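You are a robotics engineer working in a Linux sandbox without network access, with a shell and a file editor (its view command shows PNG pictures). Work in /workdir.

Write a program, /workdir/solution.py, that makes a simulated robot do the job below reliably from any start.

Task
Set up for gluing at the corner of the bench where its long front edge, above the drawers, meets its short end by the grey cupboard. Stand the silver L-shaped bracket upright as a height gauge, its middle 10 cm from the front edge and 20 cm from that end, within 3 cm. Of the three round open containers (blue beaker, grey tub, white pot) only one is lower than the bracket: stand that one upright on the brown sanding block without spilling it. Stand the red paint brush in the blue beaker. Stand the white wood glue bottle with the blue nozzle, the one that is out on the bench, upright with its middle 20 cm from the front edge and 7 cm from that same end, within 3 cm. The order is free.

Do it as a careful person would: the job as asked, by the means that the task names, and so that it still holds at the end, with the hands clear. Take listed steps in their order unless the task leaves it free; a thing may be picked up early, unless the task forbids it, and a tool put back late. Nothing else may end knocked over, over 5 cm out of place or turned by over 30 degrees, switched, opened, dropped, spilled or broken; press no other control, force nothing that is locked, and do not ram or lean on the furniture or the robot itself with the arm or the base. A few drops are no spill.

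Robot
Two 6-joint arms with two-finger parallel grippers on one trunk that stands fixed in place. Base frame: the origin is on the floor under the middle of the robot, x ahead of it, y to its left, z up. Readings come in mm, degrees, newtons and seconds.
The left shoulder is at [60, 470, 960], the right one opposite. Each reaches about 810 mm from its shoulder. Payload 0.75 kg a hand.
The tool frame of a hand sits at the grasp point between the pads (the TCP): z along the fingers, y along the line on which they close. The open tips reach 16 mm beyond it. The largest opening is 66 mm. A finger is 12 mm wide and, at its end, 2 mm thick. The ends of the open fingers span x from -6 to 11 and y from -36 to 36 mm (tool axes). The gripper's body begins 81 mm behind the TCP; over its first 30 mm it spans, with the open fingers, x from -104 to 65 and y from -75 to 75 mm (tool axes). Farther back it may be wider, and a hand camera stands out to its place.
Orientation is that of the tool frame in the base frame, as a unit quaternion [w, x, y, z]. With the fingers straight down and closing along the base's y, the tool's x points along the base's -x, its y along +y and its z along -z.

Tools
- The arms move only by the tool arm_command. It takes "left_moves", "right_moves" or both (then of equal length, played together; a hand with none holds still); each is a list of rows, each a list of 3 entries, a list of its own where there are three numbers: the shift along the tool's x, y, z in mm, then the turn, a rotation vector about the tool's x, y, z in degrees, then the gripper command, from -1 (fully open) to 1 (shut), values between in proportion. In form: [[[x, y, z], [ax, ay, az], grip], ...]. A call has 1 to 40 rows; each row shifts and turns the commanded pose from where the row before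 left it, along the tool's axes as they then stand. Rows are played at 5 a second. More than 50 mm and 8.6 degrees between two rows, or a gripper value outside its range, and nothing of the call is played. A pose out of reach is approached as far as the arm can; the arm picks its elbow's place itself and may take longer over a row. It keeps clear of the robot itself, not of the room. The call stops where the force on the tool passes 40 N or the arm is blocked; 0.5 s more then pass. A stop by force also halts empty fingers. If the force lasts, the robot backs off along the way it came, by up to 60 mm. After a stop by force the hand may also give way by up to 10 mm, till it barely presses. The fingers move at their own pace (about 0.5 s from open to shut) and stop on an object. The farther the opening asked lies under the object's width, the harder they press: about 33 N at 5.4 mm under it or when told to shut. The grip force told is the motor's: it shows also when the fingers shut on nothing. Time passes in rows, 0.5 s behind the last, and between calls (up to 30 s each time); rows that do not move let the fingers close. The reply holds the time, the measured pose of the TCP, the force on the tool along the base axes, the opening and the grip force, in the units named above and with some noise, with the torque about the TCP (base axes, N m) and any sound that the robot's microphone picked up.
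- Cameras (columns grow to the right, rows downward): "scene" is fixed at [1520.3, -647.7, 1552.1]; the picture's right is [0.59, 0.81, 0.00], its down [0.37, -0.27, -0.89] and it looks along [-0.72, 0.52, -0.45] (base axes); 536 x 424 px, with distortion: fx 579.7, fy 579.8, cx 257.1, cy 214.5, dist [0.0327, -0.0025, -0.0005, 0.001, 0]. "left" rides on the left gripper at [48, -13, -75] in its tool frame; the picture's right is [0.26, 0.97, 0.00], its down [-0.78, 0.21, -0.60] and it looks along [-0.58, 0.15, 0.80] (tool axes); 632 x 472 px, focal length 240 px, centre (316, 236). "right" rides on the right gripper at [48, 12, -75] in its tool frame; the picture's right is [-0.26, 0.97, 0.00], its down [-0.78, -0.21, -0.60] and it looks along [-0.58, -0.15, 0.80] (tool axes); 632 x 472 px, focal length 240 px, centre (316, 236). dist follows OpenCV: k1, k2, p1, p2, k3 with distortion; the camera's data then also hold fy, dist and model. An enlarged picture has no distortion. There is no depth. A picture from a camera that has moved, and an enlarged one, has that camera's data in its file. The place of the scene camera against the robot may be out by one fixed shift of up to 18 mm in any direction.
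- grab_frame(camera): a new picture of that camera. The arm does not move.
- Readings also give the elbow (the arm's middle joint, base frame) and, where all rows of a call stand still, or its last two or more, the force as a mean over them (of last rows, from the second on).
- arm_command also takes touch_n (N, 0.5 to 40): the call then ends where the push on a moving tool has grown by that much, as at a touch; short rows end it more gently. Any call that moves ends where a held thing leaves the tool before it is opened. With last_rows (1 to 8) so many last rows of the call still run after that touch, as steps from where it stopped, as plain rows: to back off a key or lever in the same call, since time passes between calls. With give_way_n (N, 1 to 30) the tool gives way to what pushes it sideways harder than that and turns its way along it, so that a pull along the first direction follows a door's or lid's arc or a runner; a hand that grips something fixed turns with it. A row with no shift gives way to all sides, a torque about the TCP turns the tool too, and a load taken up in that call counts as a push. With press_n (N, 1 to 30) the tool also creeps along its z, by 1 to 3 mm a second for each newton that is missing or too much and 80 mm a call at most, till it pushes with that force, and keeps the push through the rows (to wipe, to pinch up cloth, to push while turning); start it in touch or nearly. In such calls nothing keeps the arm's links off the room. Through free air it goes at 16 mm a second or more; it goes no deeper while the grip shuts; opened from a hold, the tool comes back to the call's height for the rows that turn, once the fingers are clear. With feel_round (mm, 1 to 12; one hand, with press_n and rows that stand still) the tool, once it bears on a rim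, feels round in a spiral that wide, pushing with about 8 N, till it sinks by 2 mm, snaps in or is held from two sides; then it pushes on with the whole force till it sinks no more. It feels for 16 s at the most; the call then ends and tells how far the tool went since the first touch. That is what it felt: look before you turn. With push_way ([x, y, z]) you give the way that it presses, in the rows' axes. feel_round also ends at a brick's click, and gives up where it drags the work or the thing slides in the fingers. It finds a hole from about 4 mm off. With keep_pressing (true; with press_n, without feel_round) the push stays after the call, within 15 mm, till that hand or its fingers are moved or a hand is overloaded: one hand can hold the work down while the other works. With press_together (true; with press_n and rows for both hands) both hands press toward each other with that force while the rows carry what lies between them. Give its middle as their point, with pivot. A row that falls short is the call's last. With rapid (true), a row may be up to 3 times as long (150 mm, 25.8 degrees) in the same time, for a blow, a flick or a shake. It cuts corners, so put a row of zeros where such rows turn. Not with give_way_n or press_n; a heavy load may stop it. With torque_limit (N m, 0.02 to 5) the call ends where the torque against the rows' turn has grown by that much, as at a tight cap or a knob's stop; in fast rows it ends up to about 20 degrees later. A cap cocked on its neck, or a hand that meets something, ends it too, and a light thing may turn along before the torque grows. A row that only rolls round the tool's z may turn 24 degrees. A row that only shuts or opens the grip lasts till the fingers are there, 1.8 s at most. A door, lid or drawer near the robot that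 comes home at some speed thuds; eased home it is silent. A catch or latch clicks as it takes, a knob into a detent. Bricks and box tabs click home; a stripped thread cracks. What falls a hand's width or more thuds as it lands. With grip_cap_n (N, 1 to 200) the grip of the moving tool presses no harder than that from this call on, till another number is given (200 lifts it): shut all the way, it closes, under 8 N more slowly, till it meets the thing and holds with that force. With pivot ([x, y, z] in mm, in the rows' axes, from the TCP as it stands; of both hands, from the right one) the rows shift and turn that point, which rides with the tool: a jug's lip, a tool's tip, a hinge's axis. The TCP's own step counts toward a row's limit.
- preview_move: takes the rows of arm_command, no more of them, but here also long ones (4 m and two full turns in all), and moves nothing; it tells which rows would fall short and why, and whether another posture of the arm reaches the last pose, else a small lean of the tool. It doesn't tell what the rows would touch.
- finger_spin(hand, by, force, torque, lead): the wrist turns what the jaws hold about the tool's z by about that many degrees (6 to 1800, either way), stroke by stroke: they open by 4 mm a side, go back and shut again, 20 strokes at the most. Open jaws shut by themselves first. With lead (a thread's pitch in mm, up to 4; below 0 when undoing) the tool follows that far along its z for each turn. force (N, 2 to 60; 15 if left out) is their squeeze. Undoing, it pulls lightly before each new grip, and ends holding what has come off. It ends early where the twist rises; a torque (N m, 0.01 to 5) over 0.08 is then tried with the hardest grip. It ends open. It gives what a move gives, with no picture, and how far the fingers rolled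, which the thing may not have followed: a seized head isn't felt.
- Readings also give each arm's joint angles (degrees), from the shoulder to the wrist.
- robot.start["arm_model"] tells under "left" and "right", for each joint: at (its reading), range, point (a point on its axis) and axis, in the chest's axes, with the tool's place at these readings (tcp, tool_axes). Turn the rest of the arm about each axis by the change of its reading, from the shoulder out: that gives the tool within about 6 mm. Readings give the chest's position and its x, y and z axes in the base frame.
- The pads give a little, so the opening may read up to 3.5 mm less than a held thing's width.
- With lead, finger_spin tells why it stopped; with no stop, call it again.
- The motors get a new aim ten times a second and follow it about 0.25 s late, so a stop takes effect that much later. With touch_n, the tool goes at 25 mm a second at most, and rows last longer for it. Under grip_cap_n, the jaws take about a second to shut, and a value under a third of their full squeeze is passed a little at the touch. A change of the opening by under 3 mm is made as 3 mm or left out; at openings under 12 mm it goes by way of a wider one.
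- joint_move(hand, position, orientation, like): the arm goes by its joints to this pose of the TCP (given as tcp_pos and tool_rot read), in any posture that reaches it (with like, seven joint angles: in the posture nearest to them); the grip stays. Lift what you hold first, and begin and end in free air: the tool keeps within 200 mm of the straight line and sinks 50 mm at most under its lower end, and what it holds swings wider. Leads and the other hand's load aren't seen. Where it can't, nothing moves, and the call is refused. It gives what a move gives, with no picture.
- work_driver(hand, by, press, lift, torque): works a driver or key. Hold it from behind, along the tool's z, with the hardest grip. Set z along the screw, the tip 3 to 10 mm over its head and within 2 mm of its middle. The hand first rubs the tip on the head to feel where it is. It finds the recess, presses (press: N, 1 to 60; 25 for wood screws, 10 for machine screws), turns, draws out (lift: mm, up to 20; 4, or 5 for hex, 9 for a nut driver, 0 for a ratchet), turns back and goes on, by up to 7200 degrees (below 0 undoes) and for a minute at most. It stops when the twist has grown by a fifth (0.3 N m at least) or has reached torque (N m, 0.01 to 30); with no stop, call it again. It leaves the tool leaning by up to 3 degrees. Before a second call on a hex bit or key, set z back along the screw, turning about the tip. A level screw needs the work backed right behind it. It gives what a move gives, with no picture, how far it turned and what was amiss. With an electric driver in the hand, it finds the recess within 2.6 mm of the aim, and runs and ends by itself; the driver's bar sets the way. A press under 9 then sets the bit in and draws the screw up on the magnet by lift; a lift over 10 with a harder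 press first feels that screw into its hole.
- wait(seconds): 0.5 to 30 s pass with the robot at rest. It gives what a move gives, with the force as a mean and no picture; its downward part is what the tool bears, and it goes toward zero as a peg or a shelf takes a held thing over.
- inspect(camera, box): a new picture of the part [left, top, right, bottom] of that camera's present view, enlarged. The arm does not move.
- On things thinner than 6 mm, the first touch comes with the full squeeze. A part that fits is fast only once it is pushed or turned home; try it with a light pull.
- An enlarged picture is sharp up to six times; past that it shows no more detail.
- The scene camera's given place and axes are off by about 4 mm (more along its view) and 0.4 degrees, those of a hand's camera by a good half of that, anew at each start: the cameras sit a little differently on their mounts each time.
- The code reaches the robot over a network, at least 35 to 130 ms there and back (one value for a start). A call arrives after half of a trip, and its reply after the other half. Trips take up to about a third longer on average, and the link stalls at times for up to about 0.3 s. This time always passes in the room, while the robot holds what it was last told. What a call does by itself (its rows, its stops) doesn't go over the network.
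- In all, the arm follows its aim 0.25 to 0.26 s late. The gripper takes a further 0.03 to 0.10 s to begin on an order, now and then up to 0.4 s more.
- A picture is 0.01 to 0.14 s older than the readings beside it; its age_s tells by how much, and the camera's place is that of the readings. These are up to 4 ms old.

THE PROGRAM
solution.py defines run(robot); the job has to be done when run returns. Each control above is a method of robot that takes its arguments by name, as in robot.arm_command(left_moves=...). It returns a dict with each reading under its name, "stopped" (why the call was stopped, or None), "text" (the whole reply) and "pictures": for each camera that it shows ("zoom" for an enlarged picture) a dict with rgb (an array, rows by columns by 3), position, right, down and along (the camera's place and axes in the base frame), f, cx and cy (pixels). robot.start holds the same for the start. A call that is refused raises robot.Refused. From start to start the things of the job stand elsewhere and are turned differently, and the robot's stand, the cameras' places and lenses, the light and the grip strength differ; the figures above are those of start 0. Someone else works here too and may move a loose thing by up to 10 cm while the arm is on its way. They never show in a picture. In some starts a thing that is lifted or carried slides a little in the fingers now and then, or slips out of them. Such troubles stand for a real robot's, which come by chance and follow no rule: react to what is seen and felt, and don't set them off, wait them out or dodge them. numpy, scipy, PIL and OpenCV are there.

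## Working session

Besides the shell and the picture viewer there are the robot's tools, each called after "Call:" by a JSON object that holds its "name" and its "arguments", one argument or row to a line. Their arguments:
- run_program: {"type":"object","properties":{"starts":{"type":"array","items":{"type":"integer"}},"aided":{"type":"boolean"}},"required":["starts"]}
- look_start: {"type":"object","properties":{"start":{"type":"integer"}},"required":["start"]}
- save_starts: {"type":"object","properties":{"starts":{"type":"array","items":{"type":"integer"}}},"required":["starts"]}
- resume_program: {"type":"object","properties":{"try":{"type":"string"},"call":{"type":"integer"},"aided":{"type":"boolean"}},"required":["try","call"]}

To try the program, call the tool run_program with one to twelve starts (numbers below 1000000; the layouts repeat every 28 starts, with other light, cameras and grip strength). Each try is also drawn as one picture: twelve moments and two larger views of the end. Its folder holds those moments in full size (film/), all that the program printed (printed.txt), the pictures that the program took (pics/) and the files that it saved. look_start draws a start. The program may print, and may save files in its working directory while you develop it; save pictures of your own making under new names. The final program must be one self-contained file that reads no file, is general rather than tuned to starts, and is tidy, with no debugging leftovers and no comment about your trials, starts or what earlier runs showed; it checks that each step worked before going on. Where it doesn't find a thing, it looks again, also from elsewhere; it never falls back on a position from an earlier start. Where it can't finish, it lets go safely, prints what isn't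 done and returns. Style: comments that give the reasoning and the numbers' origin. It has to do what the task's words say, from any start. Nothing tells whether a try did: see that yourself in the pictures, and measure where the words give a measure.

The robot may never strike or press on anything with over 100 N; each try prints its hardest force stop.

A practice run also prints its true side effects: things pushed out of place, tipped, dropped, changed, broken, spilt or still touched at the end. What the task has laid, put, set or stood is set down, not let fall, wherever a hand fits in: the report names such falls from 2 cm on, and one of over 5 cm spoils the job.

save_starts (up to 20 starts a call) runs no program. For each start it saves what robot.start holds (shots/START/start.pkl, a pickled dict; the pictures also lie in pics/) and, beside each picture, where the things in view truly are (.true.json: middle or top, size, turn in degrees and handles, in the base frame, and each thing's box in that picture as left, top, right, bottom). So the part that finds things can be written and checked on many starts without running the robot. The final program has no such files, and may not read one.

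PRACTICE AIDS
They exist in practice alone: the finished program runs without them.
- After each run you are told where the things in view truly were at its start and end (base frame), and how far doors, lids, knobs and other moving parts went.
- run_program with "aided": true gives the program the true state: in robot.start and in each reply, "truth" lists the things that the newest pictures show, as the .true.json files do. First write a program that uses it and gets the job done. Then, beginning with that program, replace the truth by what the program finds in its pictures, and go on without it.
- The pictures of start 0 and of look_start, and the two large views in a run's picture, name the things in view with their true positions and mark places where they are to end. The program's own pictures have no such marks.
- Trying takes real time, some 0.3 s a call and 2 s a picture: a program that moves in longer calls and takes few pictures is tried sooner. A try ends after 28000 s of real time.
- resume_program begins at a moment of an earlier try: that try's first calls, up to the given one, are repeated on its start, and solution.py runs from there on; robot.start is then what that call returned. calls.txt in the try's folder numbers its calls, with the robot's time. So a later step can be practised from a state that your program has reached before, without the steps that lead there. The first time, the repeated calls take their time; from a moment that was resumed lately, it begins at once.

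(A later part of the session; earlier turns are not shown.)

```bash
cd /workdir && cat src/a_geom.py src/b_things.py
```

```text
import cv2
import numpy as np
from scipy.spatial.transform import Rotation

# Units are mm and degrees, in the base frame. A pose is a 4 x 4 matrix.

BENCH = 850.0  # height of the bench top
NEVER = 100.0  # a cost from which on a choice is ruled out


class Trouble(Exception):
    """A step did not work; the caller looks afresh and tries again."""


# ---------------------------------------------------------------- geometry

def spin(axis, degrees):
    """Pose (or array of poses) that turns about axis 0, 1 or 2."""
    a = np.radians(np.asarray(degrees, float))
    i, j = (axis + 1) % 3, (axis + 2) % 3
    pose = np.tile(np.eye(4), a.shape + (1, 1))
    pose[..., i, i] = pose[..., j, j] = np.cos(a)
    pose[..., j, i] = np.sin(a)
    pose[..., i, j] = -np.sin(a)
    return pose


def shift(x=0.0, y=0.0, z=0.0):
    """Pose (or array of poses) that only shifts."""
    x, y, z = np.broadcast_arrays(x, y, z)
    pose = np.tile(np.eye(4), x.shape + (1, 1))
    pose[..., 0, 3], pose[..., 1, 3], pose[..., 2, 3] = x, y, z
    return pose


def screw(twist):
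    """Pose (or array of poses) from a shift and a rotation vector."""
    pose = shift(*twist.T[:3])
    pose[..., :3, :3] = Rotation.from_rotvec(twist[..., 3:], degrees=True).as_matrix()
    return pose


def twist_between(a, b):
    """Shift and rotation vector from pose a to pose b, along a's axes."""
    step = np.linalg.solve(a, b)
    return np.r_[step[:3, 3], Rotation.from_matrix(step[:3, :3]).as_rotvec(degrees=True)]


def carry(pose, points):
    """Points (n x 3) given in a pose's frame, in the base frame."""
    return np.asarray(points) @ np.swapaxes(pose[..., :3, :3], -1, -2) + pose[..., None, :3, 3]


def flat(x, y, yaw=0.0, z=BENCH):
    """Pose of a thing that stands or lies level."""
    return shift(x, y, z) @ spin(2, yaw)


def pointing(heading, tilt, roll=0.0):
    """Fingers down, swung up by tilt toward heading; at roll 0 the camera is underneath."""
    return spin(2, heading) @ spin(1, 180.0 - np.asarray(tilt, float)) @ spin(2, roll)


def bearing(vector):
    return np.degrees(np.arctan2(vector[..., 1], vector[..., 0]))


def wrap(degrees):
    return (degrees + 180.0) % 360.0 - 180.0


def grid(*ranges):
    """Every combination of the given values, as one flat array for each range."""
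    return [g.ravel() for g in np.meshgrid(*ranges, indexing="ij")]


class Chain:
    """Kinematics of one arm. The lengths follow from robot.start["arm_model"]."""

    UPPER, CRANK, FORE, HAND = 305.94, 11.31, 300.0, 200.0

    def __init__(self, side, start):
        self.sign = 1.0 if side == "right" else -1.0  # the left arm's joints are mirrored
        self.shoulder = np.add(start["arm_model"][side]["point"][1], start["chest position"])

    def frames(self, q):
        """A frame on each of the six joints, then the tool's."""
        q = np.asarray(q, float)
        base = shift(*self.shoulder) @ spin(2, self.sign * q[..., 0])
        upper = base @ spin(1, q[..., 1] + self.CRANK)
        fore = upper @ shift(z=self.UPPER) @ spin(1, q[..., 2] - self.CRANK)
        rolled = fore @ shift(z=self.FORE) @ spin(2, self.sign * q[..., 3])
        hand = rolled @ spin(1, q[..., 4])
        tool = hand @ spin(2, self.sign * q[..., 5]) @ shift(z=self.HAND)
        return base, upper, fore, rolled, hand, tool

    def tool(self, q):
        return self.frames(q)[-1]

    def jacobian(self, q):
        """The tool's shift and turn, along the base axes, for one degree of each joint."""
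        frames = self.frames(q)
        columns = []
        for frame, k in zip(frames, (2, 1, 1, 2, 1, 2)):
            axis = frame[:3, k] * (self.sign if k == 2 else 1.0)
            columns.append(np.r_[np.radians(np.cross(axis, frames[-1][:3, 3] - frame[:3, 3])), axis])
        return np.array(columns).T

    def joints(self, pose):
        """Joint angles with the elbow up and the wrist bent forward; NaN out of reach."""
        wrist = pose[..., :3, 3] - self.HAND * pose[..., :3, 2] - self.shoulder
        out, high = np.hypot(wrist[..., 0], wrist[..., 1]), wrist[..., 2]
        cosine = (out**2 + high**2 - self.UPPER**2 - self.FORE**2) / (2 * self.UPPER * self.FORE)
        bend = np.arccos(np.where(abs(cosine) <= 1, cosine, np.nan))
        lean = np.degrees(np.arctan2(out, high) - np.arctan2(
            self.FORE * np.sin(bend), self.UPPER + self.FORE * np.cos(bend)))
        bend = np.degrees(bend)
        rest = spin(1, -lean - bend) @ spin(2, -bearing(wrist)) @ pose
        return np.stack([self.sign * bearing(wrist), lean - self.CRANK, bend + self.CRANK,
                         self.sign * bearing(rest[..., :3, 2]),
                         np.degrees(np.arccos(np.clip(rest[..., 2, 2], -1, 1))),
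                         self.sign * np.degrees(np.arctan2(rest[..., 2, 1], -rest[..., 2, 0]))], -1)

    def lead(self, q, way):
        """How far each joint's aim must run ahead to move it that way (+1 or -1) against friction.

        Measured as aim minus reading over random moves. The shoulder's friction grows with
        the reach and, with the sag, puts the tool up to 25 mm low when it lifts.
        """
        _, _, fore, _, hand, tool = self.frames(q)
        elbow, wrist, tip = (np.linalg.norm(f[:2, 3] - self.shoulder[:2]) for f in (fore, hand, tool))
        load = 1.5 * elbow / 300 + 1.45 * (wrist - elbow) / 300 + 0.25 * (tip - wrist) / 200
        return np.where(way > 0, [0.14, -0.2 * load, 0.0, 0.15, 0.2, 0.18],
                        [-0.14, -0.95 * load, -0.65, -0.15, -0.2, -0.18])

    @staticmethod
    def strain(q):
        """0 in an easy posture, 1 or more at a limit, and huge beyond one or out of reach.

        The limits keep some degrees off the joints' ends, off the straight wrist (which would
        whirl) and off the straight elbow (where friction reads as a force near the 40 N stop).
        """
        low, high = np.array([-80, -50, 38, -150, 14, -168]), np.array([100, 66, 150, 150, 121, 168])
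        room = np.nan_to_num(np.minimum(q - low, high - q) / [10, 8, 24, 40, 14, 15], nan=-5)
        return np.maximum(1 - room, 0) ** 2 @ [1, 1, 3, 1, 1, 1] + NEVER * (room < 0).any(-1)


# ---------------------------------------------------------------- the things

GLUE = 27.0  # height of the glue in the pot
HANDLE = np.array([(-88, 1), (-85, 6), (-78, 10), (-65, 12.3), (-50, 11.3), (-35, 9), (-24, 8),
                   (-15, 9.7), (-5, 14), (5, 17.5), (14, 19.3)])  # the brush's half width along its length


def outline(corners, step=6.0):
    """Points along a line through the corners, each with its direction (n x 6)."""
    corners = np.asarray(corners, float)
    along = np.r_[0, np.cumsum(np.linalg.norm(np.diff(corners, axis=0), axis=1))]
    count = round(along[-1] / step)
    at = (np.arange(count) + 0.5) * along[-1] / count
    ahead, behind = (np.array([np.interp(at + d, along, column) for column in corners.T]).T for d in (0.5, -0.5))
    return np.c_[(ahead + behind) / 2, ahead - behind]


def ring(radius, z, step=6.0, squash=1.0):
    angles = np.linspace(0, 2 * np.pi, 73)
    return outline(np.c_[radius * np.cos(angles), squash * radius * np.sin(angles), np.full(73, z)], step)


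def flanks(eye, r0, z0, r1, z1, squash=1.0):
    """What an eye sees of the outline of a piece of cone: down one side, round the foot, up the other."""
    x, y = eye[0], eye[1] / squash
    cosine = (r0 + (r1 - r0) * (eye[2] - z0) / (z1 - z0)) / np.hypot(x, y)
    if abs(cosine) > 0.95:
        return np.zeros((0, 6))
    angles = np.arctan2(y, x) + np.linspace(-1, 1, 25) * np.arccos(cosine)
    way = np.c_[np.cos(angles), squash * np.sin(angles), np.zeros(25)]
    foot, head = r0 * way + (0, 0, z0), r1 * way + (0, 0, z1)
    return outline(np.vstack([head[0], foot, head[-1]]), (z1 - z0 + 2 * r0) / 12)


def handle_outline(eye):
    """The outline of the brush's handle, which is oval in section and 11 mm thick."""
    x, wide = HANDLE.T
    thick = np.minimum(wide, 5.5)
    across = np.c_[wide * (eye[2] - 6.5), -thick * eye[1]]
    rim = np.c_[wide, thick] * across / np.linalg.norm(across, axis=1, keepdims=True)
    return np.vstack([outline(np.c_[x, side * rim + (0, 6.5)], 7) for side in (-1, 1)])


def spots(xs, ys, zs):
    return np.array(grid(xs, ys, zs), float).T


class Thing:
    """A thing of the job: its shape, its looks, and its pose once that is known.

    Its frame lies in the middle of its underside. `boxes` fill it, each given as middle, half
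    sizes and the radius of its upright corners; `edges` are the lines that show in pictures;
    `patches` tell points of its surface by colour; `cones` are round parts, whose outline
    depends on the eye's place. Turned by `period` it looks the same.
    """

    def __init__(self, name, period, boxes, edges, patches, cones=()):
        self.name, self.period, self.cones, self.pose = name, period, cones, None
        self.boxes, self.edges = np.array(boxes, float), np.vstack(edges)
        self.patches = {colour: np.vstack([p[:, :3] for p in parts]) for colour, parts in patches.items()}

    def marks(self, eye=None):
        """Its edges and then its patches; with an eye in its frame, the round parts' outlines too."""
        sides = [flanks(eye, *cone) for cone in self.cones if eye is not None]
        if self.name == "brush":
            sides.append(handle_outline((0, 0, 300) if eye is None else eye))
        return [np.vstack([self.edges, *sides]), *self.patches.values()]

    def gap(self, points, pose=None):
        """Distance of base-frame points from its surface, below 0 inside."""
        pose = self.pose if pose is None else pose
        local = ((points - pose[:3, 3]) @ pose[:3, :3]).astype(np.float32)
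        gaps = []
        for *middle, a, b, c, radius in self.boxes:
            x, y, z = (abs(local[..., k] - middle[k]) - half for k, half in enumerate((a - radius, b - radius, c)))
            side = np.hypot(np.maximum(x, 0), np.maximum(y, 0)) + np.minimum(np.maximum(x, y), 0) - radius
            gaps.append(np.hypot(np.maximum(side, 0), np.maximum(z, 0)) + np.minimum(np.maximum(side, z), 0))
        return np.min(gaps, axis=0)

    def balls(self):
        """Points over its surface (as balls of no size), in its own frame."""
        points = []
        for *middle, a, b, c, radius in self.boxes:
            angles = np.radians(np.arange(22.5, 360, 45) if radius > 10 else np.arange(45, 360, 90))
            way = np.c_[np.cos(angles), np.sin(angles)]
            round_ = np.sign(way) * (a - radius, b - radius) + radius * way
            for z in np.linspace(-c, c, int(c / 18) + 2):
                points.append(middle + np.c_[round_, np.full(len(round_), z)])
            if a > 25 and radius < 10:
                points.append(middle + spots([0], [-b, b], [-c, c]))
        return np.pad(np.vstack(points), ((0, 0), (0, 1)))


def make_things():
    """The shapes, measured in pictures of the things."""
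    waist = np.linspace(-82, 10, 12)
    wide = np.interp(waist, *HANDLE.T) - 1.5
    return [
        Thing("beaker", 0, [(0, 0, 40, 34, 34, 40, 34)], [ring(33.3, 80)],
              {"pale blue": [ring(r, z, 14) for r, z in ((26, 10), (29, 43), (32, 76))]}, [(27.7, 0, 33, 78)]),
        Thing("block", 180, [(0, 0, 15, 55, 31, 15, 2)],
              [outline([(-55, -31, 30), (55, -31, 30), (55, 31, 30), (-55, 31, 30), (-55, -31, 30)], 8)],
              {"cork": [spots(np.linspace(-53, 53, 7), [-29, -10, 10, 29], [29]), spots([-53, 0, 53], [-29, 29], [4])]}),
        Thing("bottle", 180, [(0, 0, 55, 33, 21, 55, 17), (0, 0, 120, 23, 18, 12, 17),
                              (0, 0, 142, 14.5, 14.5, 10, 14.5), (0, 0, 164, 5, 5, 12, 5)],
              [ring(14.3, 149.5)],
              {"deep blue": [ring(13, 136, 8), ring(13, 148, 8), ring(4, 157, 8), ring(2, 173, 6)],
               "white": [ring(31, 8, 12, 0.62), ring(31, 98, 10, 0.62), ring(22, 118, 14, 0.72)]},
              [(33.7, 3.5, 33.7, 95, 0.64), (14.3, 133.5, 14.3, 149), (7, 151, 3, 174)]),
        Thing("tub", 0, [(0, 0, 42.5, 38, 38, 42.5, 38)], [ring(37, 85)],
              {"white": [ring(35, z, 16) for z in (12, 47, 81)]}, [(38.5, 2, 38, 80)]),
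        Thing("brush", 360, [(-52, 0, 6.5, 36, 12, 6.5, 4), (0, 0, 6.5, 15, 17, 6.5, 4), (51, 0, 6.5, 37, 20.5, 6.5, 2)],
              [outline([(x, -19, 12), (x, 19, 12)], 8) for x in (14, 45)],
              {"red": [np.c_[waist, side * wide, np.full(12, 6.5)] for side in (-1, 0, 1)],
               "black": [spots([49, 67, 85], [-18, -6, 6, 18], [6.5])]}),
        Thing("pot", 0, [(0, 0, 20, 33, 33, 20, 33)], [ring(32.4, 40), ring(29, GLUE, 12)],
              {"cream": [ring(8, GLUE, 10), ring(22, GLUE, 10)]}, [(28, 2, 32.5, 38)]),
        Thing("bracket", 360, [(-28.7, 0, 30, 1.3, 20, 30, 0), (0, 0, 1.3, 30, 20, 1.3, 0)],
              [outline([(x, -20, z), (x, -20, 60), (x, 20, 60), (x, 20, z), (30, 20, z), (30, -20, z), (x, -20, z)], 9)
               for x, z in ((-30, 0), (-27.5, 2.5))],
              {"steel": [spots([-22, -8, 8, 26], [-16, 0, 16], [2.5]), spots([-28.7], [-16, 0, 16], [12, 34, 56])]}),
    ]
```

```bash
cd /workdir && cat src/c_arm.py src/d_eyes.py
```

```text
# ---------------------------------------------------------------- the arms

OPEN = 66.0  # widest opening
TIP = 16.0  # the finger tips lie this far beyond the TCP


def hand_balls(opening):
    """Balls (x, y, z, radius; tool frame) that cover a hand. The first 18 are the fingers.

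    The sizes come from the robot's description and from side views of a hand.
    """
    balls = [(x, side * (opening / 2 + y), z, r) for side in (-1, 1)
             for xs, y, z, r in (((-4, 4), 1.5, 13.5, 2.5), ((-6, 6), 5.5, -1, 5), ((-11, 11), 12, -20, 8),
                                 ((-17, 17), 18, -44, 11), ((0,), 19, -62, 17)) for x in xs]
    balls += [(x, y, -90, 17) for x in (-10, 10) for y in (-60, -20, 20, 60)]  # rail
    balls += [(48, y, -79, 15) for y in (-12, 12)]  # camera
    balls += [(-90, y, -115, 27) for y in (-8, 8)] + [(-50, 0, -120, 18)]  # box across from it
    balls += [(-12, 0, -120, 32), (0, 0, -160, 36), (0, 0, -200, 38)]  # motor and wrist
    return np.array(balls, float)


def placed(pose, balls):
    """Balls given in a pose's frame (or in each of many), in the base frame."""
    centres = carry(pose, balls[:, :3])
    return np.concatenate([centres, np.broadcast_to(balls[:, 3:], centres.shape[:-1] + (1,))], -1)


def strides(tools):
    """How far a hand goes from each pose to the next: its farthest-going part, so turns count too."""
    marks = carry(tools, [(0, 0, 0), (0, 0, -200), (-170, 0, -90), (0, 170, -90)])
    return np.linalg.norm(np.diff(marks, axis=-3), axis=-1).max(-1)


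class Arm:
    """One arm, moved along paths of true joint angles.

    The readings are off by a fixed angle at each joint, and the camera sits a little off its
    mount. `error` holds those twelve numbers; Eyes works them out from pictures.
    """

    def __init__(self, link, side):
        self.link, self.side = link, side
        self.chain = Chain(side, link.state)
        self.error = np.zeros(12)
        self.asked = self.opened = OPEN  # the opening last ordered, and the one before the last grip
        self.held, self.grip = None, None  # the thing in the hand, and its pose in the tool frame
        self.wood = None  # the bench's colour in this hand's camera
        self.forget_aim()

    def forget_aim(self):
        """The aim is never told: take it to lie in the middle of each joint's friction."""
        self.way = np.zeros(6)
        self.aim = self.reading() + self.lead(self.reading(), self.way)

    def lead(self, q, way):
        """Friction lead for a way between -1 and 1."""
        ahead, back = self.chain.lead(q, np.ones(6)), self.chain.lead(q, -np.ones(6))
        return (ahead + back) / 2 + way * (ahead - back) / 2

    def reading(self):
        """Joint angles as read; the TCP reading refines their 0.1 degree steps."""
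        q = np.delete(self.link.state[self.side + "_joint angles"], 2)
        miss = self.link.state[self.side + "_tcp_pos"] - self.chain.tool(q)[:3, 3]
        return q + np.linalg.lstsq(self.chain.jacobian(q)[:3], miss, rcond=0.15)[0]

    @property
    def q(self):
        return self.reading() + self.error[:6]

    @property
    def pose(self):
        return self.chain.tool(self.q)

    @property
    def opening(self):
        return self.link.state[self.side + "_grip_width"]

    def balls(self, q=None, opening=None):
        """Balls that cover hand and forearm in the base frame: as they stand, or in other postures."""
        frames = self.chain.frames(self.q if q is None else q)
        forearm = np.array([(0, 0, z, 36) for z in range(50, 300, 50)], float)
        return np.concatenate([placed(frames[-1], hand_balls(self.opening if opening is None else opening)),
                               placed(frames[2], forearm)], -2)

    def play(self, rows, **options):
        for first in range(0, len(rows), 40):
            self.link.state = self.link.robot.arm_command(
                **{self.side + "_moves": rows[first:first + 40]}, **options)
            if self.link.state["stopped"]:
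                self.forget_aim()
                raise Trouble(f"{self.side} arm stopped: {self.link.state['stopped']}")

    def row(self, twist=np.zeros(6)):
        return [twist[:3].tolist(), twist[3:].tolist(), float(1 - 2 * self.asked / OPEN)]

    def set_jaws(self, opening, **options):
        self.asked = opening
        self.play([self.row(), self.row()], **options)

    def drive(self, points, eagerness=1.0):
        """One row for each set of joint angles, with the aim leading by each joint's friction."""
        q = self.q
        origin = self.aim - q - self.lead(q, self.way)
        turning = q.copy()  # where each joint was farthest along its present way
        rows = []
        for point in points:
            turns = (abs(point - turning) > 0.07) & ((point - turning) * self.way <= 0)
            self.way = np.where(turns, np.sign(point - turning) * eagerness, self.way)
            turning = np.where((point - turning) * self.way > 0, point, turning)
            aim = origin + point + self.lead(point, self.way)
            size = twist_between(self.chain.tool(self.aim), self.chain.tool(aim))
            parts = int(max(np.linalg.norm(size[:3]) / 47, np.linalg.norm(size[3:]) / 8)) + 1  # row limits
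            poses = self.chain.tool(np.linspace(self.aim, aim, parts + 1))
            rows += [self.row(twist_between(a, b)) for a, b in zip(poses, poses[1:])]
            self.aim = aim
        self.play(rows)

    def follow(self, path, pace=30.0):
        """Run a path of joint angles, easing in and out, at up to `pace` mm a row."""
        path = np.vstack([self.q, path])
        along = np.r_[0, np.cumsum(strides(self.chain.tool(path)) + 1e-6)]
        count = max(2, int(np.ceil(along[-1] / pace * np.pi / 2)))
        at = along[-1] * (1 - np.cos(np.pi * np.arange(1, count + 1) / count)) / 2
        self.drive(np.array([np.interp(at, along, column) for column in path.T]).T)

    def settle(self, pose, within=3.0, tries=4):
        """Nudge the joints till the tool is at the pose. Returns how far off it still is.

        An error across the jaws counts double. The sticky shoulder and elbow are asked for
        little, and less still where they would have to turn back; the wrist makes up for them.
        """
        weights = np.array([1, 2, 1, 1, 1, 1.0])
        for attempt in range(tries + 1):
            q, now = self.q, self.pose
            miss = weights * twist_between(now, pose)
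            off = np.linalg.norm(miss[:3])
            if attempt == tries or off <= within and np.linalg.norm(miss[3:]) < 3:
                return off
            slope = weights[:, None] * (np.kron(np.eye(2), now[:3, :3].T) @ self.chain.jacobian(q))
            step = np.zeros(6)
            for _ in range(3):
                reluctance = np.array([1.5, 2, 1.5, 0.5, 0.5, 0.3]) * np.where(step * self.way < 0, [1, 3, 2, 1, 1, 1], 1)
                step = np.linalg.solve(slope.T @ slope + np.diag(reluctance**2), slope.T @ miss)
            self.drive([q + step], eagerness=0.8)  # rather short than past: a second turn would hunt

    def line(self, start, goal):
        """Joint angles along the straight way between two poses."""
        twist = twist_between(start, goal)
        count = int(max(np.linalg.norm(twist[:3]) / 8, np.linalg.norm(twist[3:]) / 4)) + 1
        return self.chain.joints(np.array([start @ screw(twist * k / count) for k in range(1, count + 1)]))

    def slide(self, goal, pace=12.0):
        """Go straight to a pose nearby."""
        path = self.line(self.pose, goal)
        if not np.isfinite(path).all() or abs(np.diff(np.vstack([self.q, path]), axis=0)).max() > 45:
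            raise Trouble(f"the {self.side} arm cannot go straight there")
        self.follow(path, pace)


class Link:
    """The robot and its newest readings."""

    def __init__(self, robot):
        self.robot, self.state = robot, robot.start


# ---------------------------------------------------------------- pictures and calibration

class Sheet:
    """A square-on map of a level plane: `size` mm round a middle, `pitch` mm a pixel."""

    def __init__(self, middle, size, pitch):
        self.pitch = pitch
        self.corner = np.asarray(middle[:2], float) - np.divide(size, 2)
        self.shape = tuple(np.broadcast_to(np.divide(size, pitch), 2).astype(int)[::-1])

    def place(self, column, row):
        return self.corner + self.pitch * np.stack([column, row], -1)

    def pixel(self, xy):
        return (np.asarray(xy)[..., :2] - self.corner) / self.pitch

    def distance(self, xy):
        """Each pixel's distance from a place."""
        rows, columns = np.ogrid[:self.shape[0], :self.shape[1]]
        column, row = self.pixel(xy)
        return self.pitch * np.hypot(columns - column, rows - row)


WORK = (560.0, 0.0), (760, 920)  # middle and size of the area that the arms reach over the bench


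def blur(image, sigma):
    return cv2.GaussianBlur(image, (0, 0), sigma)


class View:
    """What one hand's camera shows from one place: the whole picture and enlarged parts."""

    def __init__(self, arm, pictures):
        self.arm, self.q, picture = arm, arm.reading(), pictures[0]
        self.told = shift(*picture["position"])
        u, _, v = np.linalg.svd(np.array([picture[k] for k in ("right", "down", "along")]).T)
        self.told[:3, :3] = u @ v
        self.own = np.zeros(6)  # what the arm's errors leave unexplained in this one view
        self.locate()
        self.paste(pictures)

    def locate(self):
        """Work out the camera's true pose; returns its derivative by the arm's twelve errors."""
        chain, error = self.arm.chain, self.arm.error
        self.tool = chain.tool(self.q + error[:6])
        self.pose = self.tool @ np.linalg.solve(chain.tool(self.q), self.told) @ screw(error[6:])
        slope = chain.jacobian(self.q + error[:6])
        slope[:3] += np.radians(np.cross(slope[3:].T, self.pose[:3, 3] - self.tool[:3, 3]).T)
        slope = np.hstack([slope, np.kron(np.eye(2), self.pose[:3, :3])])
        self.pose[:3, :3] = screw(self.own)[:3, :3] @ self.pose[:3, :3]
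        self.pose[:3, 3] += self.own[:3]
        return slope

    def paste(self, pictures):
        """One image of twice the size from all pictures; a fourth layer is 0 on the hand's own fingers."""
        lenses = [np.array([[p["f"], 0, p["cx"] - 0.5], [0, p["f"], p["cy"] - 0.5], [0, 0, 1]]) for p in pictures]
        self.lens = np.array([[2, 0, 0.5], [0, 2, 0.5], [0, 0, 1]]) @ lenses[0]
        size = 2 * pictures[0]["rgb"].shape[1], 2 * pictures[0]["rgb"].shape[0]
        image = cv2.resize(pictures[0]["rgb"], size)
        for lens, picture in zip(lenses[1:], pictures[1:]):
            cv2.warpAffine(picture["rgb"], (self.lens @ np.linalg.inv(lens))[:2], size, image,
                           borderMode=cv2.BORDER_TRANSPARENT)
        seen = np.full(size[::-1], 255, np.uint8)
        for side in (-1, 1):
            # A finger's outline from side views, with about 2 mm to spare.
            corners = [(x * wide, side * (self.arm.opening / 2 + y), z) for x in (-1, 1) for wide, ys, z in (
                (8, (-2, 4), 18), (21, (1, 22), -22), (30, (3, 32), -45), (25, (4, 32), -62)) for y in ys]
            pixels = self.project(carry(self.tool, corners))
            cv2.fillConvexPoly(seen, cv2.convexHull(pixels.astype(np.int32)), 0)
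        self.image = np.dstack([image, seen])

    def project(self, points):
        """Pixels of base-frame points; those behind the camera land far outside."""
        points = (points - self.pose[:3, 3]) @ (self.lens @ self.pose[:3, :3].T).T
        return np.where(points[..., 2:] > 2, points[..., :2] / np.maximum(points[..., 2:], 2), -9999)

    def flatten(self, sheet):
        """The view laid onto the bench top: log colour, and where it is seen."""
        to_camera = np.linalg.inv(self.pose)[:3] @ np.array(
            [[sheet.pitch, 0, sheet.corner[0]], [0, sheet.pitch, sheet.corner[1]], [0, 0, BENCH], [0, 0, 1]])
        laid = cv2.warpPerspective(self.image, self.lens @ to_camera, sheet.shape[::-1],
                                   flags=cv2.INTER_LINEAR | cv2.WARP_INVERSE_MAP)
        rows, columns = np.ogrid[:sheet.shape[0], :sheet.shape[1]]
        seen = (laid[..., 3] == 255) & (to_camera[2, 0] * columns + to_camera[2, 1] * rows + to_camera[2, 2] > 0)
        seen &= sheet.distance(self.pose[:2, 3]) < 2.0 * (self.pose[2, 3] - BENCH)  # flatter is all smear
        return np.log(laid[..., :3].astype(np.float32) + 8), seen

    def read_grain(self):
        """Note the wood's colour in this light, and its grain as a pattern of even contrast."""
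        colour, seen = self.flatten(GRAIN)
        soft = blur(colour, 2)
        red, yellow, light = soft[..., 0] - soft[..., 1], soft[..., 1] - soft[..., 2], soft.mean(2)
        # Anything beige first, wide enough for every colour cast; then what is near its median.
        beige = seen & (red > 0.08) & (red < 0.45) & (yellow > 0.1) & (yellow < 0.55) & (light > 3.7)
        self.wood = np.median(soft[beige], axis=0) if beige.sum() > 500 else np.log([180.0, 150.0, 110.0])
        wood = seen & (light > 3.7) & (abs(red - self.wood[0] + self.wood[1]) < 0.09) & (
            abs(yellow - self.wood[1] + self.wood[2]) < 0.12)
        wood = cv2.erode(wood.astype(np.uint8), np.ones((7, 7))).astype(np.float32)

        def mean(image, sigma):
            return blur(image * wood, sigma) / (blur(wood, sigma) + 1e-3)

        grain = (mean(colour.mean(2), 1) - mean(colour.mean(2), 4)) * wood
        self.grain = np.clip(grain / (np.sqrt(mean(grain**2, 8)) + 2e-3), -2, 2)
        self.on_wood, self.grain_pose = wood > 0, self.pose.copy()

    def meet_bench(self, rays):
        """Where rays (camera frame) meet the bench, and the derivative by the camera's pose."""
        rays = rays @ self.pose[:3, :3].T
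        rays = rays * (BENCH - self.pose[2, 3]) / rays[:, 2:]
        moves = np.concatenate([np.tile(np.eye(3), (len(rays), 1, 1)),
                                np.radians(np.cross(np.eye(3), rays[:, None])).transpose(0, 2, 1)], 2)
        return self.pose[:2, 3] + rays[:, :2], moves[:, :2] - (rays[:, :2] / rays[:, 2:])[..., None] * moves[:, 2:]


GRAIN = Sheet(*WORK, 0.8)  # the grain's streaks are 1 to 2 mm wide


def tie(a, b, reach, step=36):
    """Spots of wood grain that two views share, as rays of each; sought within `reach` mm."""
    half, reach = 24, int(reach / GRAIN.pitch)
    shared = cv2.blur((a.on_wood & b.on_wood).astype(np.float32), (2 * half, 2 * half))
    edge, found = half + reach, []
    for row in range(edge, GRAIN.shape[0] - edge, step):
        for column in range(edge, GRAIN.shape[1] - edge, step):
            if shared[row, column] < 0.7:
                continue
            fit = cv2.matchTemplate(b.grain[row - edge:row + edge, column - edge:column + edge],
                                    a.grain[row - half:row + half, column - half:column + half],
                                    cv2.TM_CCOEFF_NORMED)
            _, peak, _, (i, j) = cv2.minMaxLoc(fit)
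            if peak < 0.4 or not (0 < i < 2 * reach and 0 < j < 2 * reach):
                continue
            n = fit[j - 1:j + 2, i - 1:i + 2]  # a paraboloid through these gives the fraction of a pixel
            skew = (n[2, 2] + n[0, 0] - n[0, 2] - n[2, 0]) / 4
            curve = np.array([[n[1, 2] + n[1, 0] - 2 * peak, skew], [skew, n[2, 1] + n[0, 1] - 2 * peak]])
            if np.linalg.det(curve) > 1e-9:
                di, dj = np.linalg.solve(curve, [(n[1, 0] - n[1, 2]) / 2, (n[0, 1] - n[2, 1]) / 2])
                if max(abs(di), abs(dj)) < 1.5:
                    found.append((column, row, column + i - reach + di, row + j - reach + dj))
    found = np.reshape(found, (-1, 4))
    rays = [carry(np.linalg.inv(view.grain_pose), np.c_[GRAIN.place(*pixels.T), np.full(len(found), BENCH)])
            for view, pixels in ((a, found[:, :2]), (b, found[:, 2:]))]
    return a, b, rays[0], rays[1]


class Eyes:
    """Takes views, and keeps the arms' errors fitted so that all views agree on the bench top."""

    # Expected size of each joint's error, of the mount's, and of one view's own (mm, degrees).
    ARM_SPREAD = [1.5, 0.8, 1.0, 3.0, 2.5, 3.0, 1.5, 1.5, 2.5, 0.25, 0.25, 0.25]
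    OWN_SPREAD = [0.5, 0.5, 0.5, 0.1, 0.1, 0.1]

    def __init__(self, link, arms):
        self.link, self.arms = link, arms
        self.survey, self.views, self.ties = [], [], []

    def shoot(self, arm, boxes=(), at=None):
        """A view from a hand, with some boxes enlarged, or the part round a base-frame point."""
        robot = self.link.robot
        pictures = [robot.grab_frame(camera=arm.side)["pictures"][arm.side]]
        view = View(arm, pictures)
        if at is not None:
            size = np.array(pictures[0]["rgb"].shape[1::-1]) // 2
            middle = view.project(at) / 2
            corner = np.clip(middle - size / 2, 0, size).astype(int)
            boxes = [[*corner.tolist(), *(corner + size).tolist()]] if (abs(middle - size) < size).all() else []
        if boxes:
            view.paste(pictures + [robot.inspect(camera=arm.side, box=box)["pictures"]["zoom"] for box in boxes])
        view.other_arm = self.arms[arm is self.arms[0]].balls()
        return view

    def partners(self, view, others, count):
        """The views that share most wood with it. From 60 mm apart the floor no longer matches."""
        shared = [(view.on_wood[::8, ::8] & other.on_wood[::8, ::8]).sum()
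                  * (np.linalg.norm(view.pose[:3, 3] - other.pose[:3, 3]) > 60) for other in others]
        return [others[k] for k in np.argsort(shared)[::-1][:count] if shared[k]]

    def adjust(self, tolerances):
        """Gauss-Newton steps on all errors; ties off by more than each tolerance count little."""
        count, own = len(self.views), 12 * len(self.arms)
        spread = np.r_[self.ARM_SPREAD * len(self.arms), self.OWN_SPREAD * count]
        index = {view: 6 * k + np.arange(6) for k, view in enumerate(self.views)}
        for tolerance in tolerances:
            chain = np.hstack([np.zeros((6 * count, own)), np.eye(6 * count)])
            for view in self.views:
                first = 12 * self.arms.index(view.arm)
                chain[index[view], first:first + 12] = view.locate()
            curve, slope, agreed = np.zeros((6 * count, 6 * count)), np.zeros(6 * count), []
            for a, b, rays_a, rays_b in self.ties:
                (at_a, by_a), (at_b, by_b) = a.meet_bench(rays_a), b.meet_bench(rays_b)
                miss, by = at_a - at_b, np.concatenate([by_a, -by_b], 2)
                # Misses count in parts of the cameras' height, or lowering both would seem a gain.
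                by[:, :, [2, 8]] -= miss[..., None] / (a.pose[2, 3] + b.pose[2, 3] - 2 * BENCH)
                square = (miss**2).sum(1)
                weight = (tolerance / (tolerance**2 + square)) ** 2
                both = np.r_[index[a], index[b]]
                curve[np.ix_(both, both)] += np.einsum("n,nij,nik->jk", weight, by, by)
                slope[both] += np.einsum("n,nij,ni->j", weight, by, miss)
                agreed.append(at_a[square < 1])
            now = np.concatenate([arm.error for arm in self.arms] + [view.own for view in self.views])
            now -= np.linalg.solve(chain.T @ curve @ chain + np.diag(spread**-2), chain.T @ slope + now / spread**2)
            for k, arm in enumerate(self.arms):
                arm.error = now[12 * k:12 * k + 12]
            for view in self.views:
                view.own = now[own + index[view]]
        for view in self.views:
            view.locate()
        return np.vstack(agreed)

    def calibrate(self, views):
        """Fit from scratch: a wide search first (6 degrees at 400 mm is 42 mm), then a close one."""
        self.survey, self.views = list(views), list(views)
        for reach, step, tolerances in ((48, 44, (20, 20, 10, 10, 5, 5, 3, 2, 1)), (7, 32, (3, 2, 1, 1, 0.7))):
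            for view in views:
                view.read_grain()
            pairs = {frozenset((view, other)) for view in views for arm in self.arms
                     for other in self.partners(view, [v for v in views if v.arm is arm], 2)}
            self.ties = [tie(*sorted(pair, key=views.index), reach, step) for pair in pairs]
            self.wood = self.adjust(tolerances)
        for arm in self.arms:
            arm.wood = np.median([view.wood for view in views if view.arm is arm], axis=0)
```

```bash
cd /workdir && cat src/e_find.py src/f_plan.py
```

```text
# ---------------------------------------------------------------- finding things

# Ranges of log(red / green), log(green / blue) and log brightness, each less that of the
# bench's wood in the same camera, which takes out the colour cast and the light.
COLOURS = {
    "pale blue": ((-0.6, -0.22), (-0.6, -0.2), (-1.2, 0.5)),
    "deep blue": ((-1.5, -0.36), (-1.5, -0.55), (-1.5, 0.3)),
    "cork": ((0.06, 0.4), (0.11, 0.6), (-1.0, 0.4)),
    "red": ((0.35, 2.0), (-0.35, 0.12), (-1.5, 0.4)),
    "black": ((-0.3, 0.3), (-0.4, 0.25), (-4.0, -0.85)),
    "cream": ((-0.18, -0.06), (-0.14, 0.05), (0.05, 0.9)),
    "white": ((-0.25, -0.07), (-0.34, -0.1), (-0.7, 1.0)),
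    "steel": ((-0.27, -0.04), (-0.33, -0.05), (-0.8, 1.0)),
    "wood": ((-0.07, 0.08), (-0.09, 0.1), (-0.6, 0.5)),
}


def packed(image):
    """A map in thousandths, at half the memory."""
    return (1000 * image).astype(np.int16)


class Sight:
    """A view made ready for asking how well a thing in some pose would explain it.

    A map of level n has 1 / 2**n of the view's size.
    """

    def __init__(self, view):
        self.view, self.eye, self.maps = view, view.pose[:3, 3], {}
        logs, seen = self.logs(1)
        self.tones = packed(np.dstack([logs @ np.float32([[1, 0, 1 / 3], [-1, 1, 1 / 3], [0, -1, 1 / 3]]), seen]))

    def logs(self, level):
        """Log colour, less that of the wood, and where the hand's own fingers are not in the way."""
        logs = np.log(self.view.image[..., :3] + np.float32(8)) - np.float32(self.view.arm.wood)
        for _ in range(level):
            logs = cv2.pyrDown(logs)
        return logs, self.view.image[::2**level, ::2**level, 3:] > 0

    def edges(self, distance, sharp):
        """A map of edges, about 1 mm wide at that distance, as cosine and sine of twice their angle; and its level."""
        level = int(np.clip(round(np.log2(0.5 * self.view.lens[0, 0] / distance)), 0, 2))
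        if level not in self.maps:
            logs, seen = self.logs(level)
            gx, gy = (cv2.Sobel(blur(logs, 1.1), -1, *order, scale=0.15) for order in ((1, 0), (0, 1)))
            xx, yy, xy = ((a * b).mean(2) for a, b in ((gx, gx), (gy, gy), (gx, gy)))
            # A step of 12 % in brightness counts half, so the wood's grain counts little.
            fine = np.dstack([xx - yy, 2 * xy]) / (xx + yy + 0.04**2)[..., None] * seen
            self.maps[level] = (packed(2 * blur(cv2.pyrDown(fine), 1.9)), level + 1), (packed(fine), level)
        return self.maps[level][int(sharp)]

    @staticmethod
    def read(pixels, image, level):
        return cv2.remap(image, (pixels / 2**level).astype(np.float32), None, cv2.INTER_LINEAR) * np.float32(0.001)

    def sees(self, points):
        return self.read(self.view.project(points), self.tones, 1)[..., 3] > 0.99

    def colour(self, points, name):
        """For each point, how well it has that colour (0 to 1) and whether it is in view."""
        tones = self.read(self.view.project(points), self.tones, 1)
        low, high = np.float32(COLOURS[name]).T
        inside = np.minimum(tones[..., :3] - low, high - tones[..., :3]) / np.float32([0.06, 0.06, 0.25])
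        seen = tones[..., 3] > 0.99
        return np.clip(0.5 + inside.min(-1), 0, 1) * seen, seen

    def edge(self, points, ways, sharp):
        """For each point, how clearly an edge runs that way (-1 to 1) and whether it is in view."""
        pixels = self.view.project(points)
        x, y = np.moveaxis(self.view.project(points + ways) - pixels, -1, 0)
        edges = self.edges(np.linalg.norm(points[0].mean(0) - self.eye), sharp)
        cosine, sine = np.moveaxis(self.read(pixels, *edges), -1, 0)
        seen = self.sees(points)
        return (cosine * (y * y - x * x) - sine * 2 * x * y) / (x * x + y * y + 1e-6) * seen, seen


def rate(thing, poses, sights, sharp, shown=None):
    """How well each pose fits the edges and the colours (two rows), and in how many views' worth.

    shown holds for each sight the thing's marks and how much each counts. These weights stay
    the same for all poses, or a pose would gain by hiding its poorer marks.
    """
    total, count = np.zeros((2, 2, len(poses)))
    every = [(marks, None) for marks in thing.marks()]
    for k, sight in enumerate(sights):
        for (marks, weights), colour in zip(shown[k] if shown else every, [None, *thing.patches]):
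            points = carry(poses, marks[:, :3])
            if colour:
                values, seen = sight.colour(points, colour)
            else:
                values, seen = sight.edge(points, marks[:, 3:] @ np.swapaxes(poses[:, :3, :3], 1, 2), sharp)
            row, size = (1, len(marks) * len(thing.patches)) if colour else (0, len(marks))
            total[row] += (values @ weights if shown else values.sum(1)) / size
            count[row] += (weights.sum() if shown else seen.sum(1)) / size
    return total, count


def merit(total, count):
    """One number from a rating: edges and colours must both fit.

    The added part of a view keeps a lucky glimpse from outdoing a full sight.
    """
    edges, colours = total / (count + 0.3)
    return (edges + 0.15) * (colours + 0.05)


def polish(thing, pose, sights, spread, shown=None, frame=None, stiffness=0.002):
    """The best pose near a guess, by random steps that shrink.

    spread gives the first steps' size along and about the axes of `frame` (else the thing's own).
    """
    frame = pose if frame is None else frame
    inside = np.linalg.solve(frame, pose)
    random, best = np.random.default_rng(0), np.zeros(6)
    count = 45 * np.count_nonzero(spread)
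    for scale in (1, 0.75, 0.55, 0.4, 0.3, 0.2, 0.14, 0.1, 0.07):
        twists = best + scale * random.normal(size=(count, 6)) * spread
        twists[0] = best
        merits = merit(*rate(thing, frame @ screw(twists) @ inside, sights, scale * max(spread[:3]) < 1.5, shown))
        merits -= stiffness * ((twists / (spread + 1e-9)) ** 2).sum(1)  # what the views leave open stays as it was
        best = twists[np.argsort(merits)[-2 if scale > 0.35 else -8:]].mean(0)
    return frame @ screw(best) @ inside


def search(thing, places, sights, stance=np.eye(4)):
    """A thing's best pose at any of the places (n x 3), resting in the given stance.

    Likely places have its colour at the stance's upright axis, but not all round, as a white
    board would. Those are tried in every turn.
    """
    name, points = next(iter(thing.patches.items()))
    points = carry(stance, points)
    core = points[np.argsort(np.hypot(points[:, 0], points[:, 1]))[:8]] if thing.period else points[::3]
    shares = []
    for probes in (core, ring(70, core[:, 2].mean(), 55)[:, :3]):
        found = np.mean([sight.colour(places[:, None] + probes, name) for sight in sights], axis=(0, 3))
        shares.append(found[0] / (found[1] + 0.1))
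    likely = places[np.argsort(shares[0] - 0.6 * shares[1])[-600:]]
    period = thing.period if stance[2, 2] == 1 else 360
    spread = np.array([3, 3, 0, 0, 0, 6.0 * bool(period)])
    frames = np.array([flat(*likely[:, :2].T, yaw, likely[:, 2]) for yaw in range(0, period or 1, 12)])
    merits = np.array([merit(*rate(thing, turned @ stance, sights, False)) for turned in frames])
    best = []
    for _ in range(4):  # the rough rating may rank a near miss first
        frame = frames[np.unravel_index(merits.argmax(), merits.shape)]
        best.append(polish(thing, frame @ stance, sights, spread, frame=frame))
        merits[abs(frames - frame)[..., :2, :].max(-2) @ [30, 30, 0, 1] < 25] = -9
    return max(best, key=lambda pose: merit(*rate(thing, pose[None], sights, True))[0])


def find_corner(sights, wood):
    """The bench's corner as a pose: x runs along the front edge, y along the end.

    The robot faces the corner, with the drawers to its right. The edges are the clearest two
    lines, square to each other and at the bench's height, just outside the spots known to be wood.
    """
    along = np.arange(20, 500, 30)
    front = Thing("front", 360, [], [outline([(0, 0, 0), (500, 0, 0)], 8)], {"wood": [spots(along, [8, 25], [0])]})
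    end = Thing("end", 360, [], [outline([(0, 0, 0), (0, 500, 0)], 8)], {"wood": [spots([8, 25], along, [0])]})
    outward, rough = np.arange(-6, 45, 2.5), []
    for heading in np.arange(-75, -15, 1.0):
        frame = flat(0, 0, heading)
        frame = frame @ shift(*np.percentile(wood @ frame[:2, :2], 0.3, axis=0))
        by_end = merit(*rate(end, frame @ shift(x=-outward), sights, False))
        by_front = merit(*rate(front, frame @ shift(y=-outward), sights, False))
        rough.append((by_end.max() + by_front.max(), frame @ shift(-outward[by_end.argmax()], -outward[by_front.argmax()])))
    both = Thing("corner", 360, [], [front.edges, end.edges], {"wood": [front.patches["wood"], end.patches["wood"]]})
    corner = polish(both, max(rough, key=lambda pair: pair[0])[1], sights, np.array([3, 3, 0, 0, 0, 0.6]))
    clear = [np.divide(*rate(edge, corner[None], sights, True))[0, 0] for edge in (front, end)]
    log('corner', corner[:2, 3].round(1), bearing(corner[:3, 0]).round(1), np.round(clear, 2), np.percentile((wood - corner[:2, 3]) @ corner[:2, :2], 0.3, axis=0).round())
    if not min(clear) > 0.12:
        raise Trouble("the bench's corner was not found")
    return corner


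# ---------------------------------------------------------------- planning

BACK = 70.0  # a hand comes and leaves straight along its fingers over this length
LIFT = 20.0  # things travel this low where they can, so that one which slips hardly falls


class Blocked(Trouble):
    """There is no free way; nothing has moved."""


def apart(a, b):
    """For each ball of a (... x n x 4), its distance from the nearest ball of b (m x 4)."""
    square = (a[..., :3] ** 2).sum(-1)[..., None] + (b[:, :3] ** 2).sum(-1) - 2 * a[..., :3] @ b[:, :3].T
    return (np.sqrt(np.maximum(square, 0)) - b[:, 3]).min(-1) - a[..., 3]


class Planner:
    """Rates postures by reach and by room, and finds ways between them."""

    def __init__(self, arms, things):
        self.arms, self.things = arms, things

    def room(self, arm, q, opening, load=None, spare=(), alone=False):
        """How far an arm keeps from everything else, in each of the postures q (n x 6).

        load is a thing with its pose in the tool frame. The fingers may come close
        to the things in `spare`. With `alone` the other arm is taken to be out of the way.
        """
        balls = arm.balls(q, opening)
        body = np.arange(18, balls.shape[1])
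        if load:
            balls = np.concatenate([balls, placed(arm.chain.tool(q) @ load[1], load[0].balls())], 1)
        is_body = np.isin(np.arange(balls.shape[1]), body)
        room = balls[..., 2] - balls[..., 3] - BENCH + 12 * ~is_body  # fingers and load may touch the bench
        for thing in self.things.values():
            if thing.pose is not None and thing is not arm.held and not (load and thing is load[0]):
                gap = thing.gap(balls[..., :3]) - balls[..., 3]
                room = np.minimum(room, np.where(is_body | (thing not in spare), gap, 99))
        if not alone:
            room = np.minimum(room, apart(balls, self.arms[arm is self.arms[0]].balls()))
        return room.min(1)

    def cost(self, arm, poses, opening, least=3.0, **options):
        """What speaks against each tool pose: strained joints, and less than 20 mm of room."""
        q = arm.chain.joints(poses).reshape(-1, 6)
        cost = Chain.strain(q)
        able = np.flatnonzero(cost < NEVER)
        for part in np.array_split(able, len(able) // 1000 + 1) if len(able) else ():
            room = self.room(arm, q[part], opening, **options)
            cost[part] += (np.maximum(20 - room, 0) / 10) ** 2 + NEVER * (room < least)
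        return cost.reshape(poses.shape[:-2])

    def cost_in(self, arm, poses, opening, **options):
        """The same for the straight way in to each pose, or out of it."""
        return np.max([self.cost(arm, poses @ shift(z=-back), opening, **options) for back in (0, 30, BACK)], axis=0)

    def route(self, arm, start, goal, spread, joints=lambda points: points, extra=None):
        """A smooth path of joint angles between two points of any space that `joints` maps to them.

        It is a Bezier curve whose three inner control points are found by random steps.
        `extra` adds a cost for each pose of the held thing.
        """
        load = (arm.held, arm.grip) if arm.held else None
        random = np.random.default_rng(int(arm.link.state["clock"]))

        def curves(bends, t):
            t = t[:, None]
            weights = np.hstack([4 * t * (1 - t) ** 3, 6 * t**2 * (1 - t) ** 2, 4 * t**3 * (1 - t)])
            q = joints(start + t * (goal - start) + weights @ bends)
            known = np.nan_to_num(q)
            return q, known, self.room(arm, known.reshape(-1, 6), arm.opening, load).reshape(q.shape[:-1])

        best, fine, tested = np.zeros((3, len(start))), np.linspace(0, 1, 151), np.arange(0, 151, 6)
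        room = curves(best, fine[[0, -1]])[2]
        need = np.minimum(10, np.minimum(room[0] + 15 * fine, room[1] + 15 * (1 - fine)) - 2)  # the ends may be tight
        for _ in range(5):
            for scale in (1, 1, 0.6, 0.4, 0.25, 0.15):
                steps = random.normal(size=(60, 3, len(start))) + random.normal(size=(60, 1, len(start)))
                bends = best + scale * spread * steps * random.random((60, 1, 1))
                bends[0] = best
                q, known, room = curves(bends, fine[tested])
                tools = arm.chain.tool(known)
                toll = (1 + np.minimum(Chain.strain(q), 10) + (np.maximum(30 - room, 0) / 12) ** 2
                        + (extra(tools @ arm.grip) if extra else 0))
                lengths = strides(tools) + 0.3 * abs(np.diff(known, axis=1)).max(-1)
                cost = (lengths * (toll[:, 1:] + toll[:, :-1])).sum(1) + 300 * (
                    np.maximum(need[tested] + 2 - room, 0) + 5 * (Chain.strain(q) >= NEVER)).sum(1)
                best = bends[cost.argmin()]
                if cost.argmin() == 0 and room[0].min() > 30 and np.isfinite(q[0]).all() and not extra:
                    break
            q, _, room = curves(best, fine)
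            bad = ~np.isfinite(q).all(1) | (room < need)
            if not bad.any() and abs(np.diff(q, axis=0)).max() < 8:
                return q
            tested = np.union1d(tested, np.flatnonzero(bad)[::2])  # a tight spot lay between the tested ones
            log('  route', np.isfinite(q).all(), abs(np.diff(q, axis=0)).max().round(), room[::10].round().astype(int), room[-1].round(), (room < need).nonzero()[0], Chain.strain(q).max().round(1))
        raise Blocked(f"no free way for the {arm.side} arm")
```

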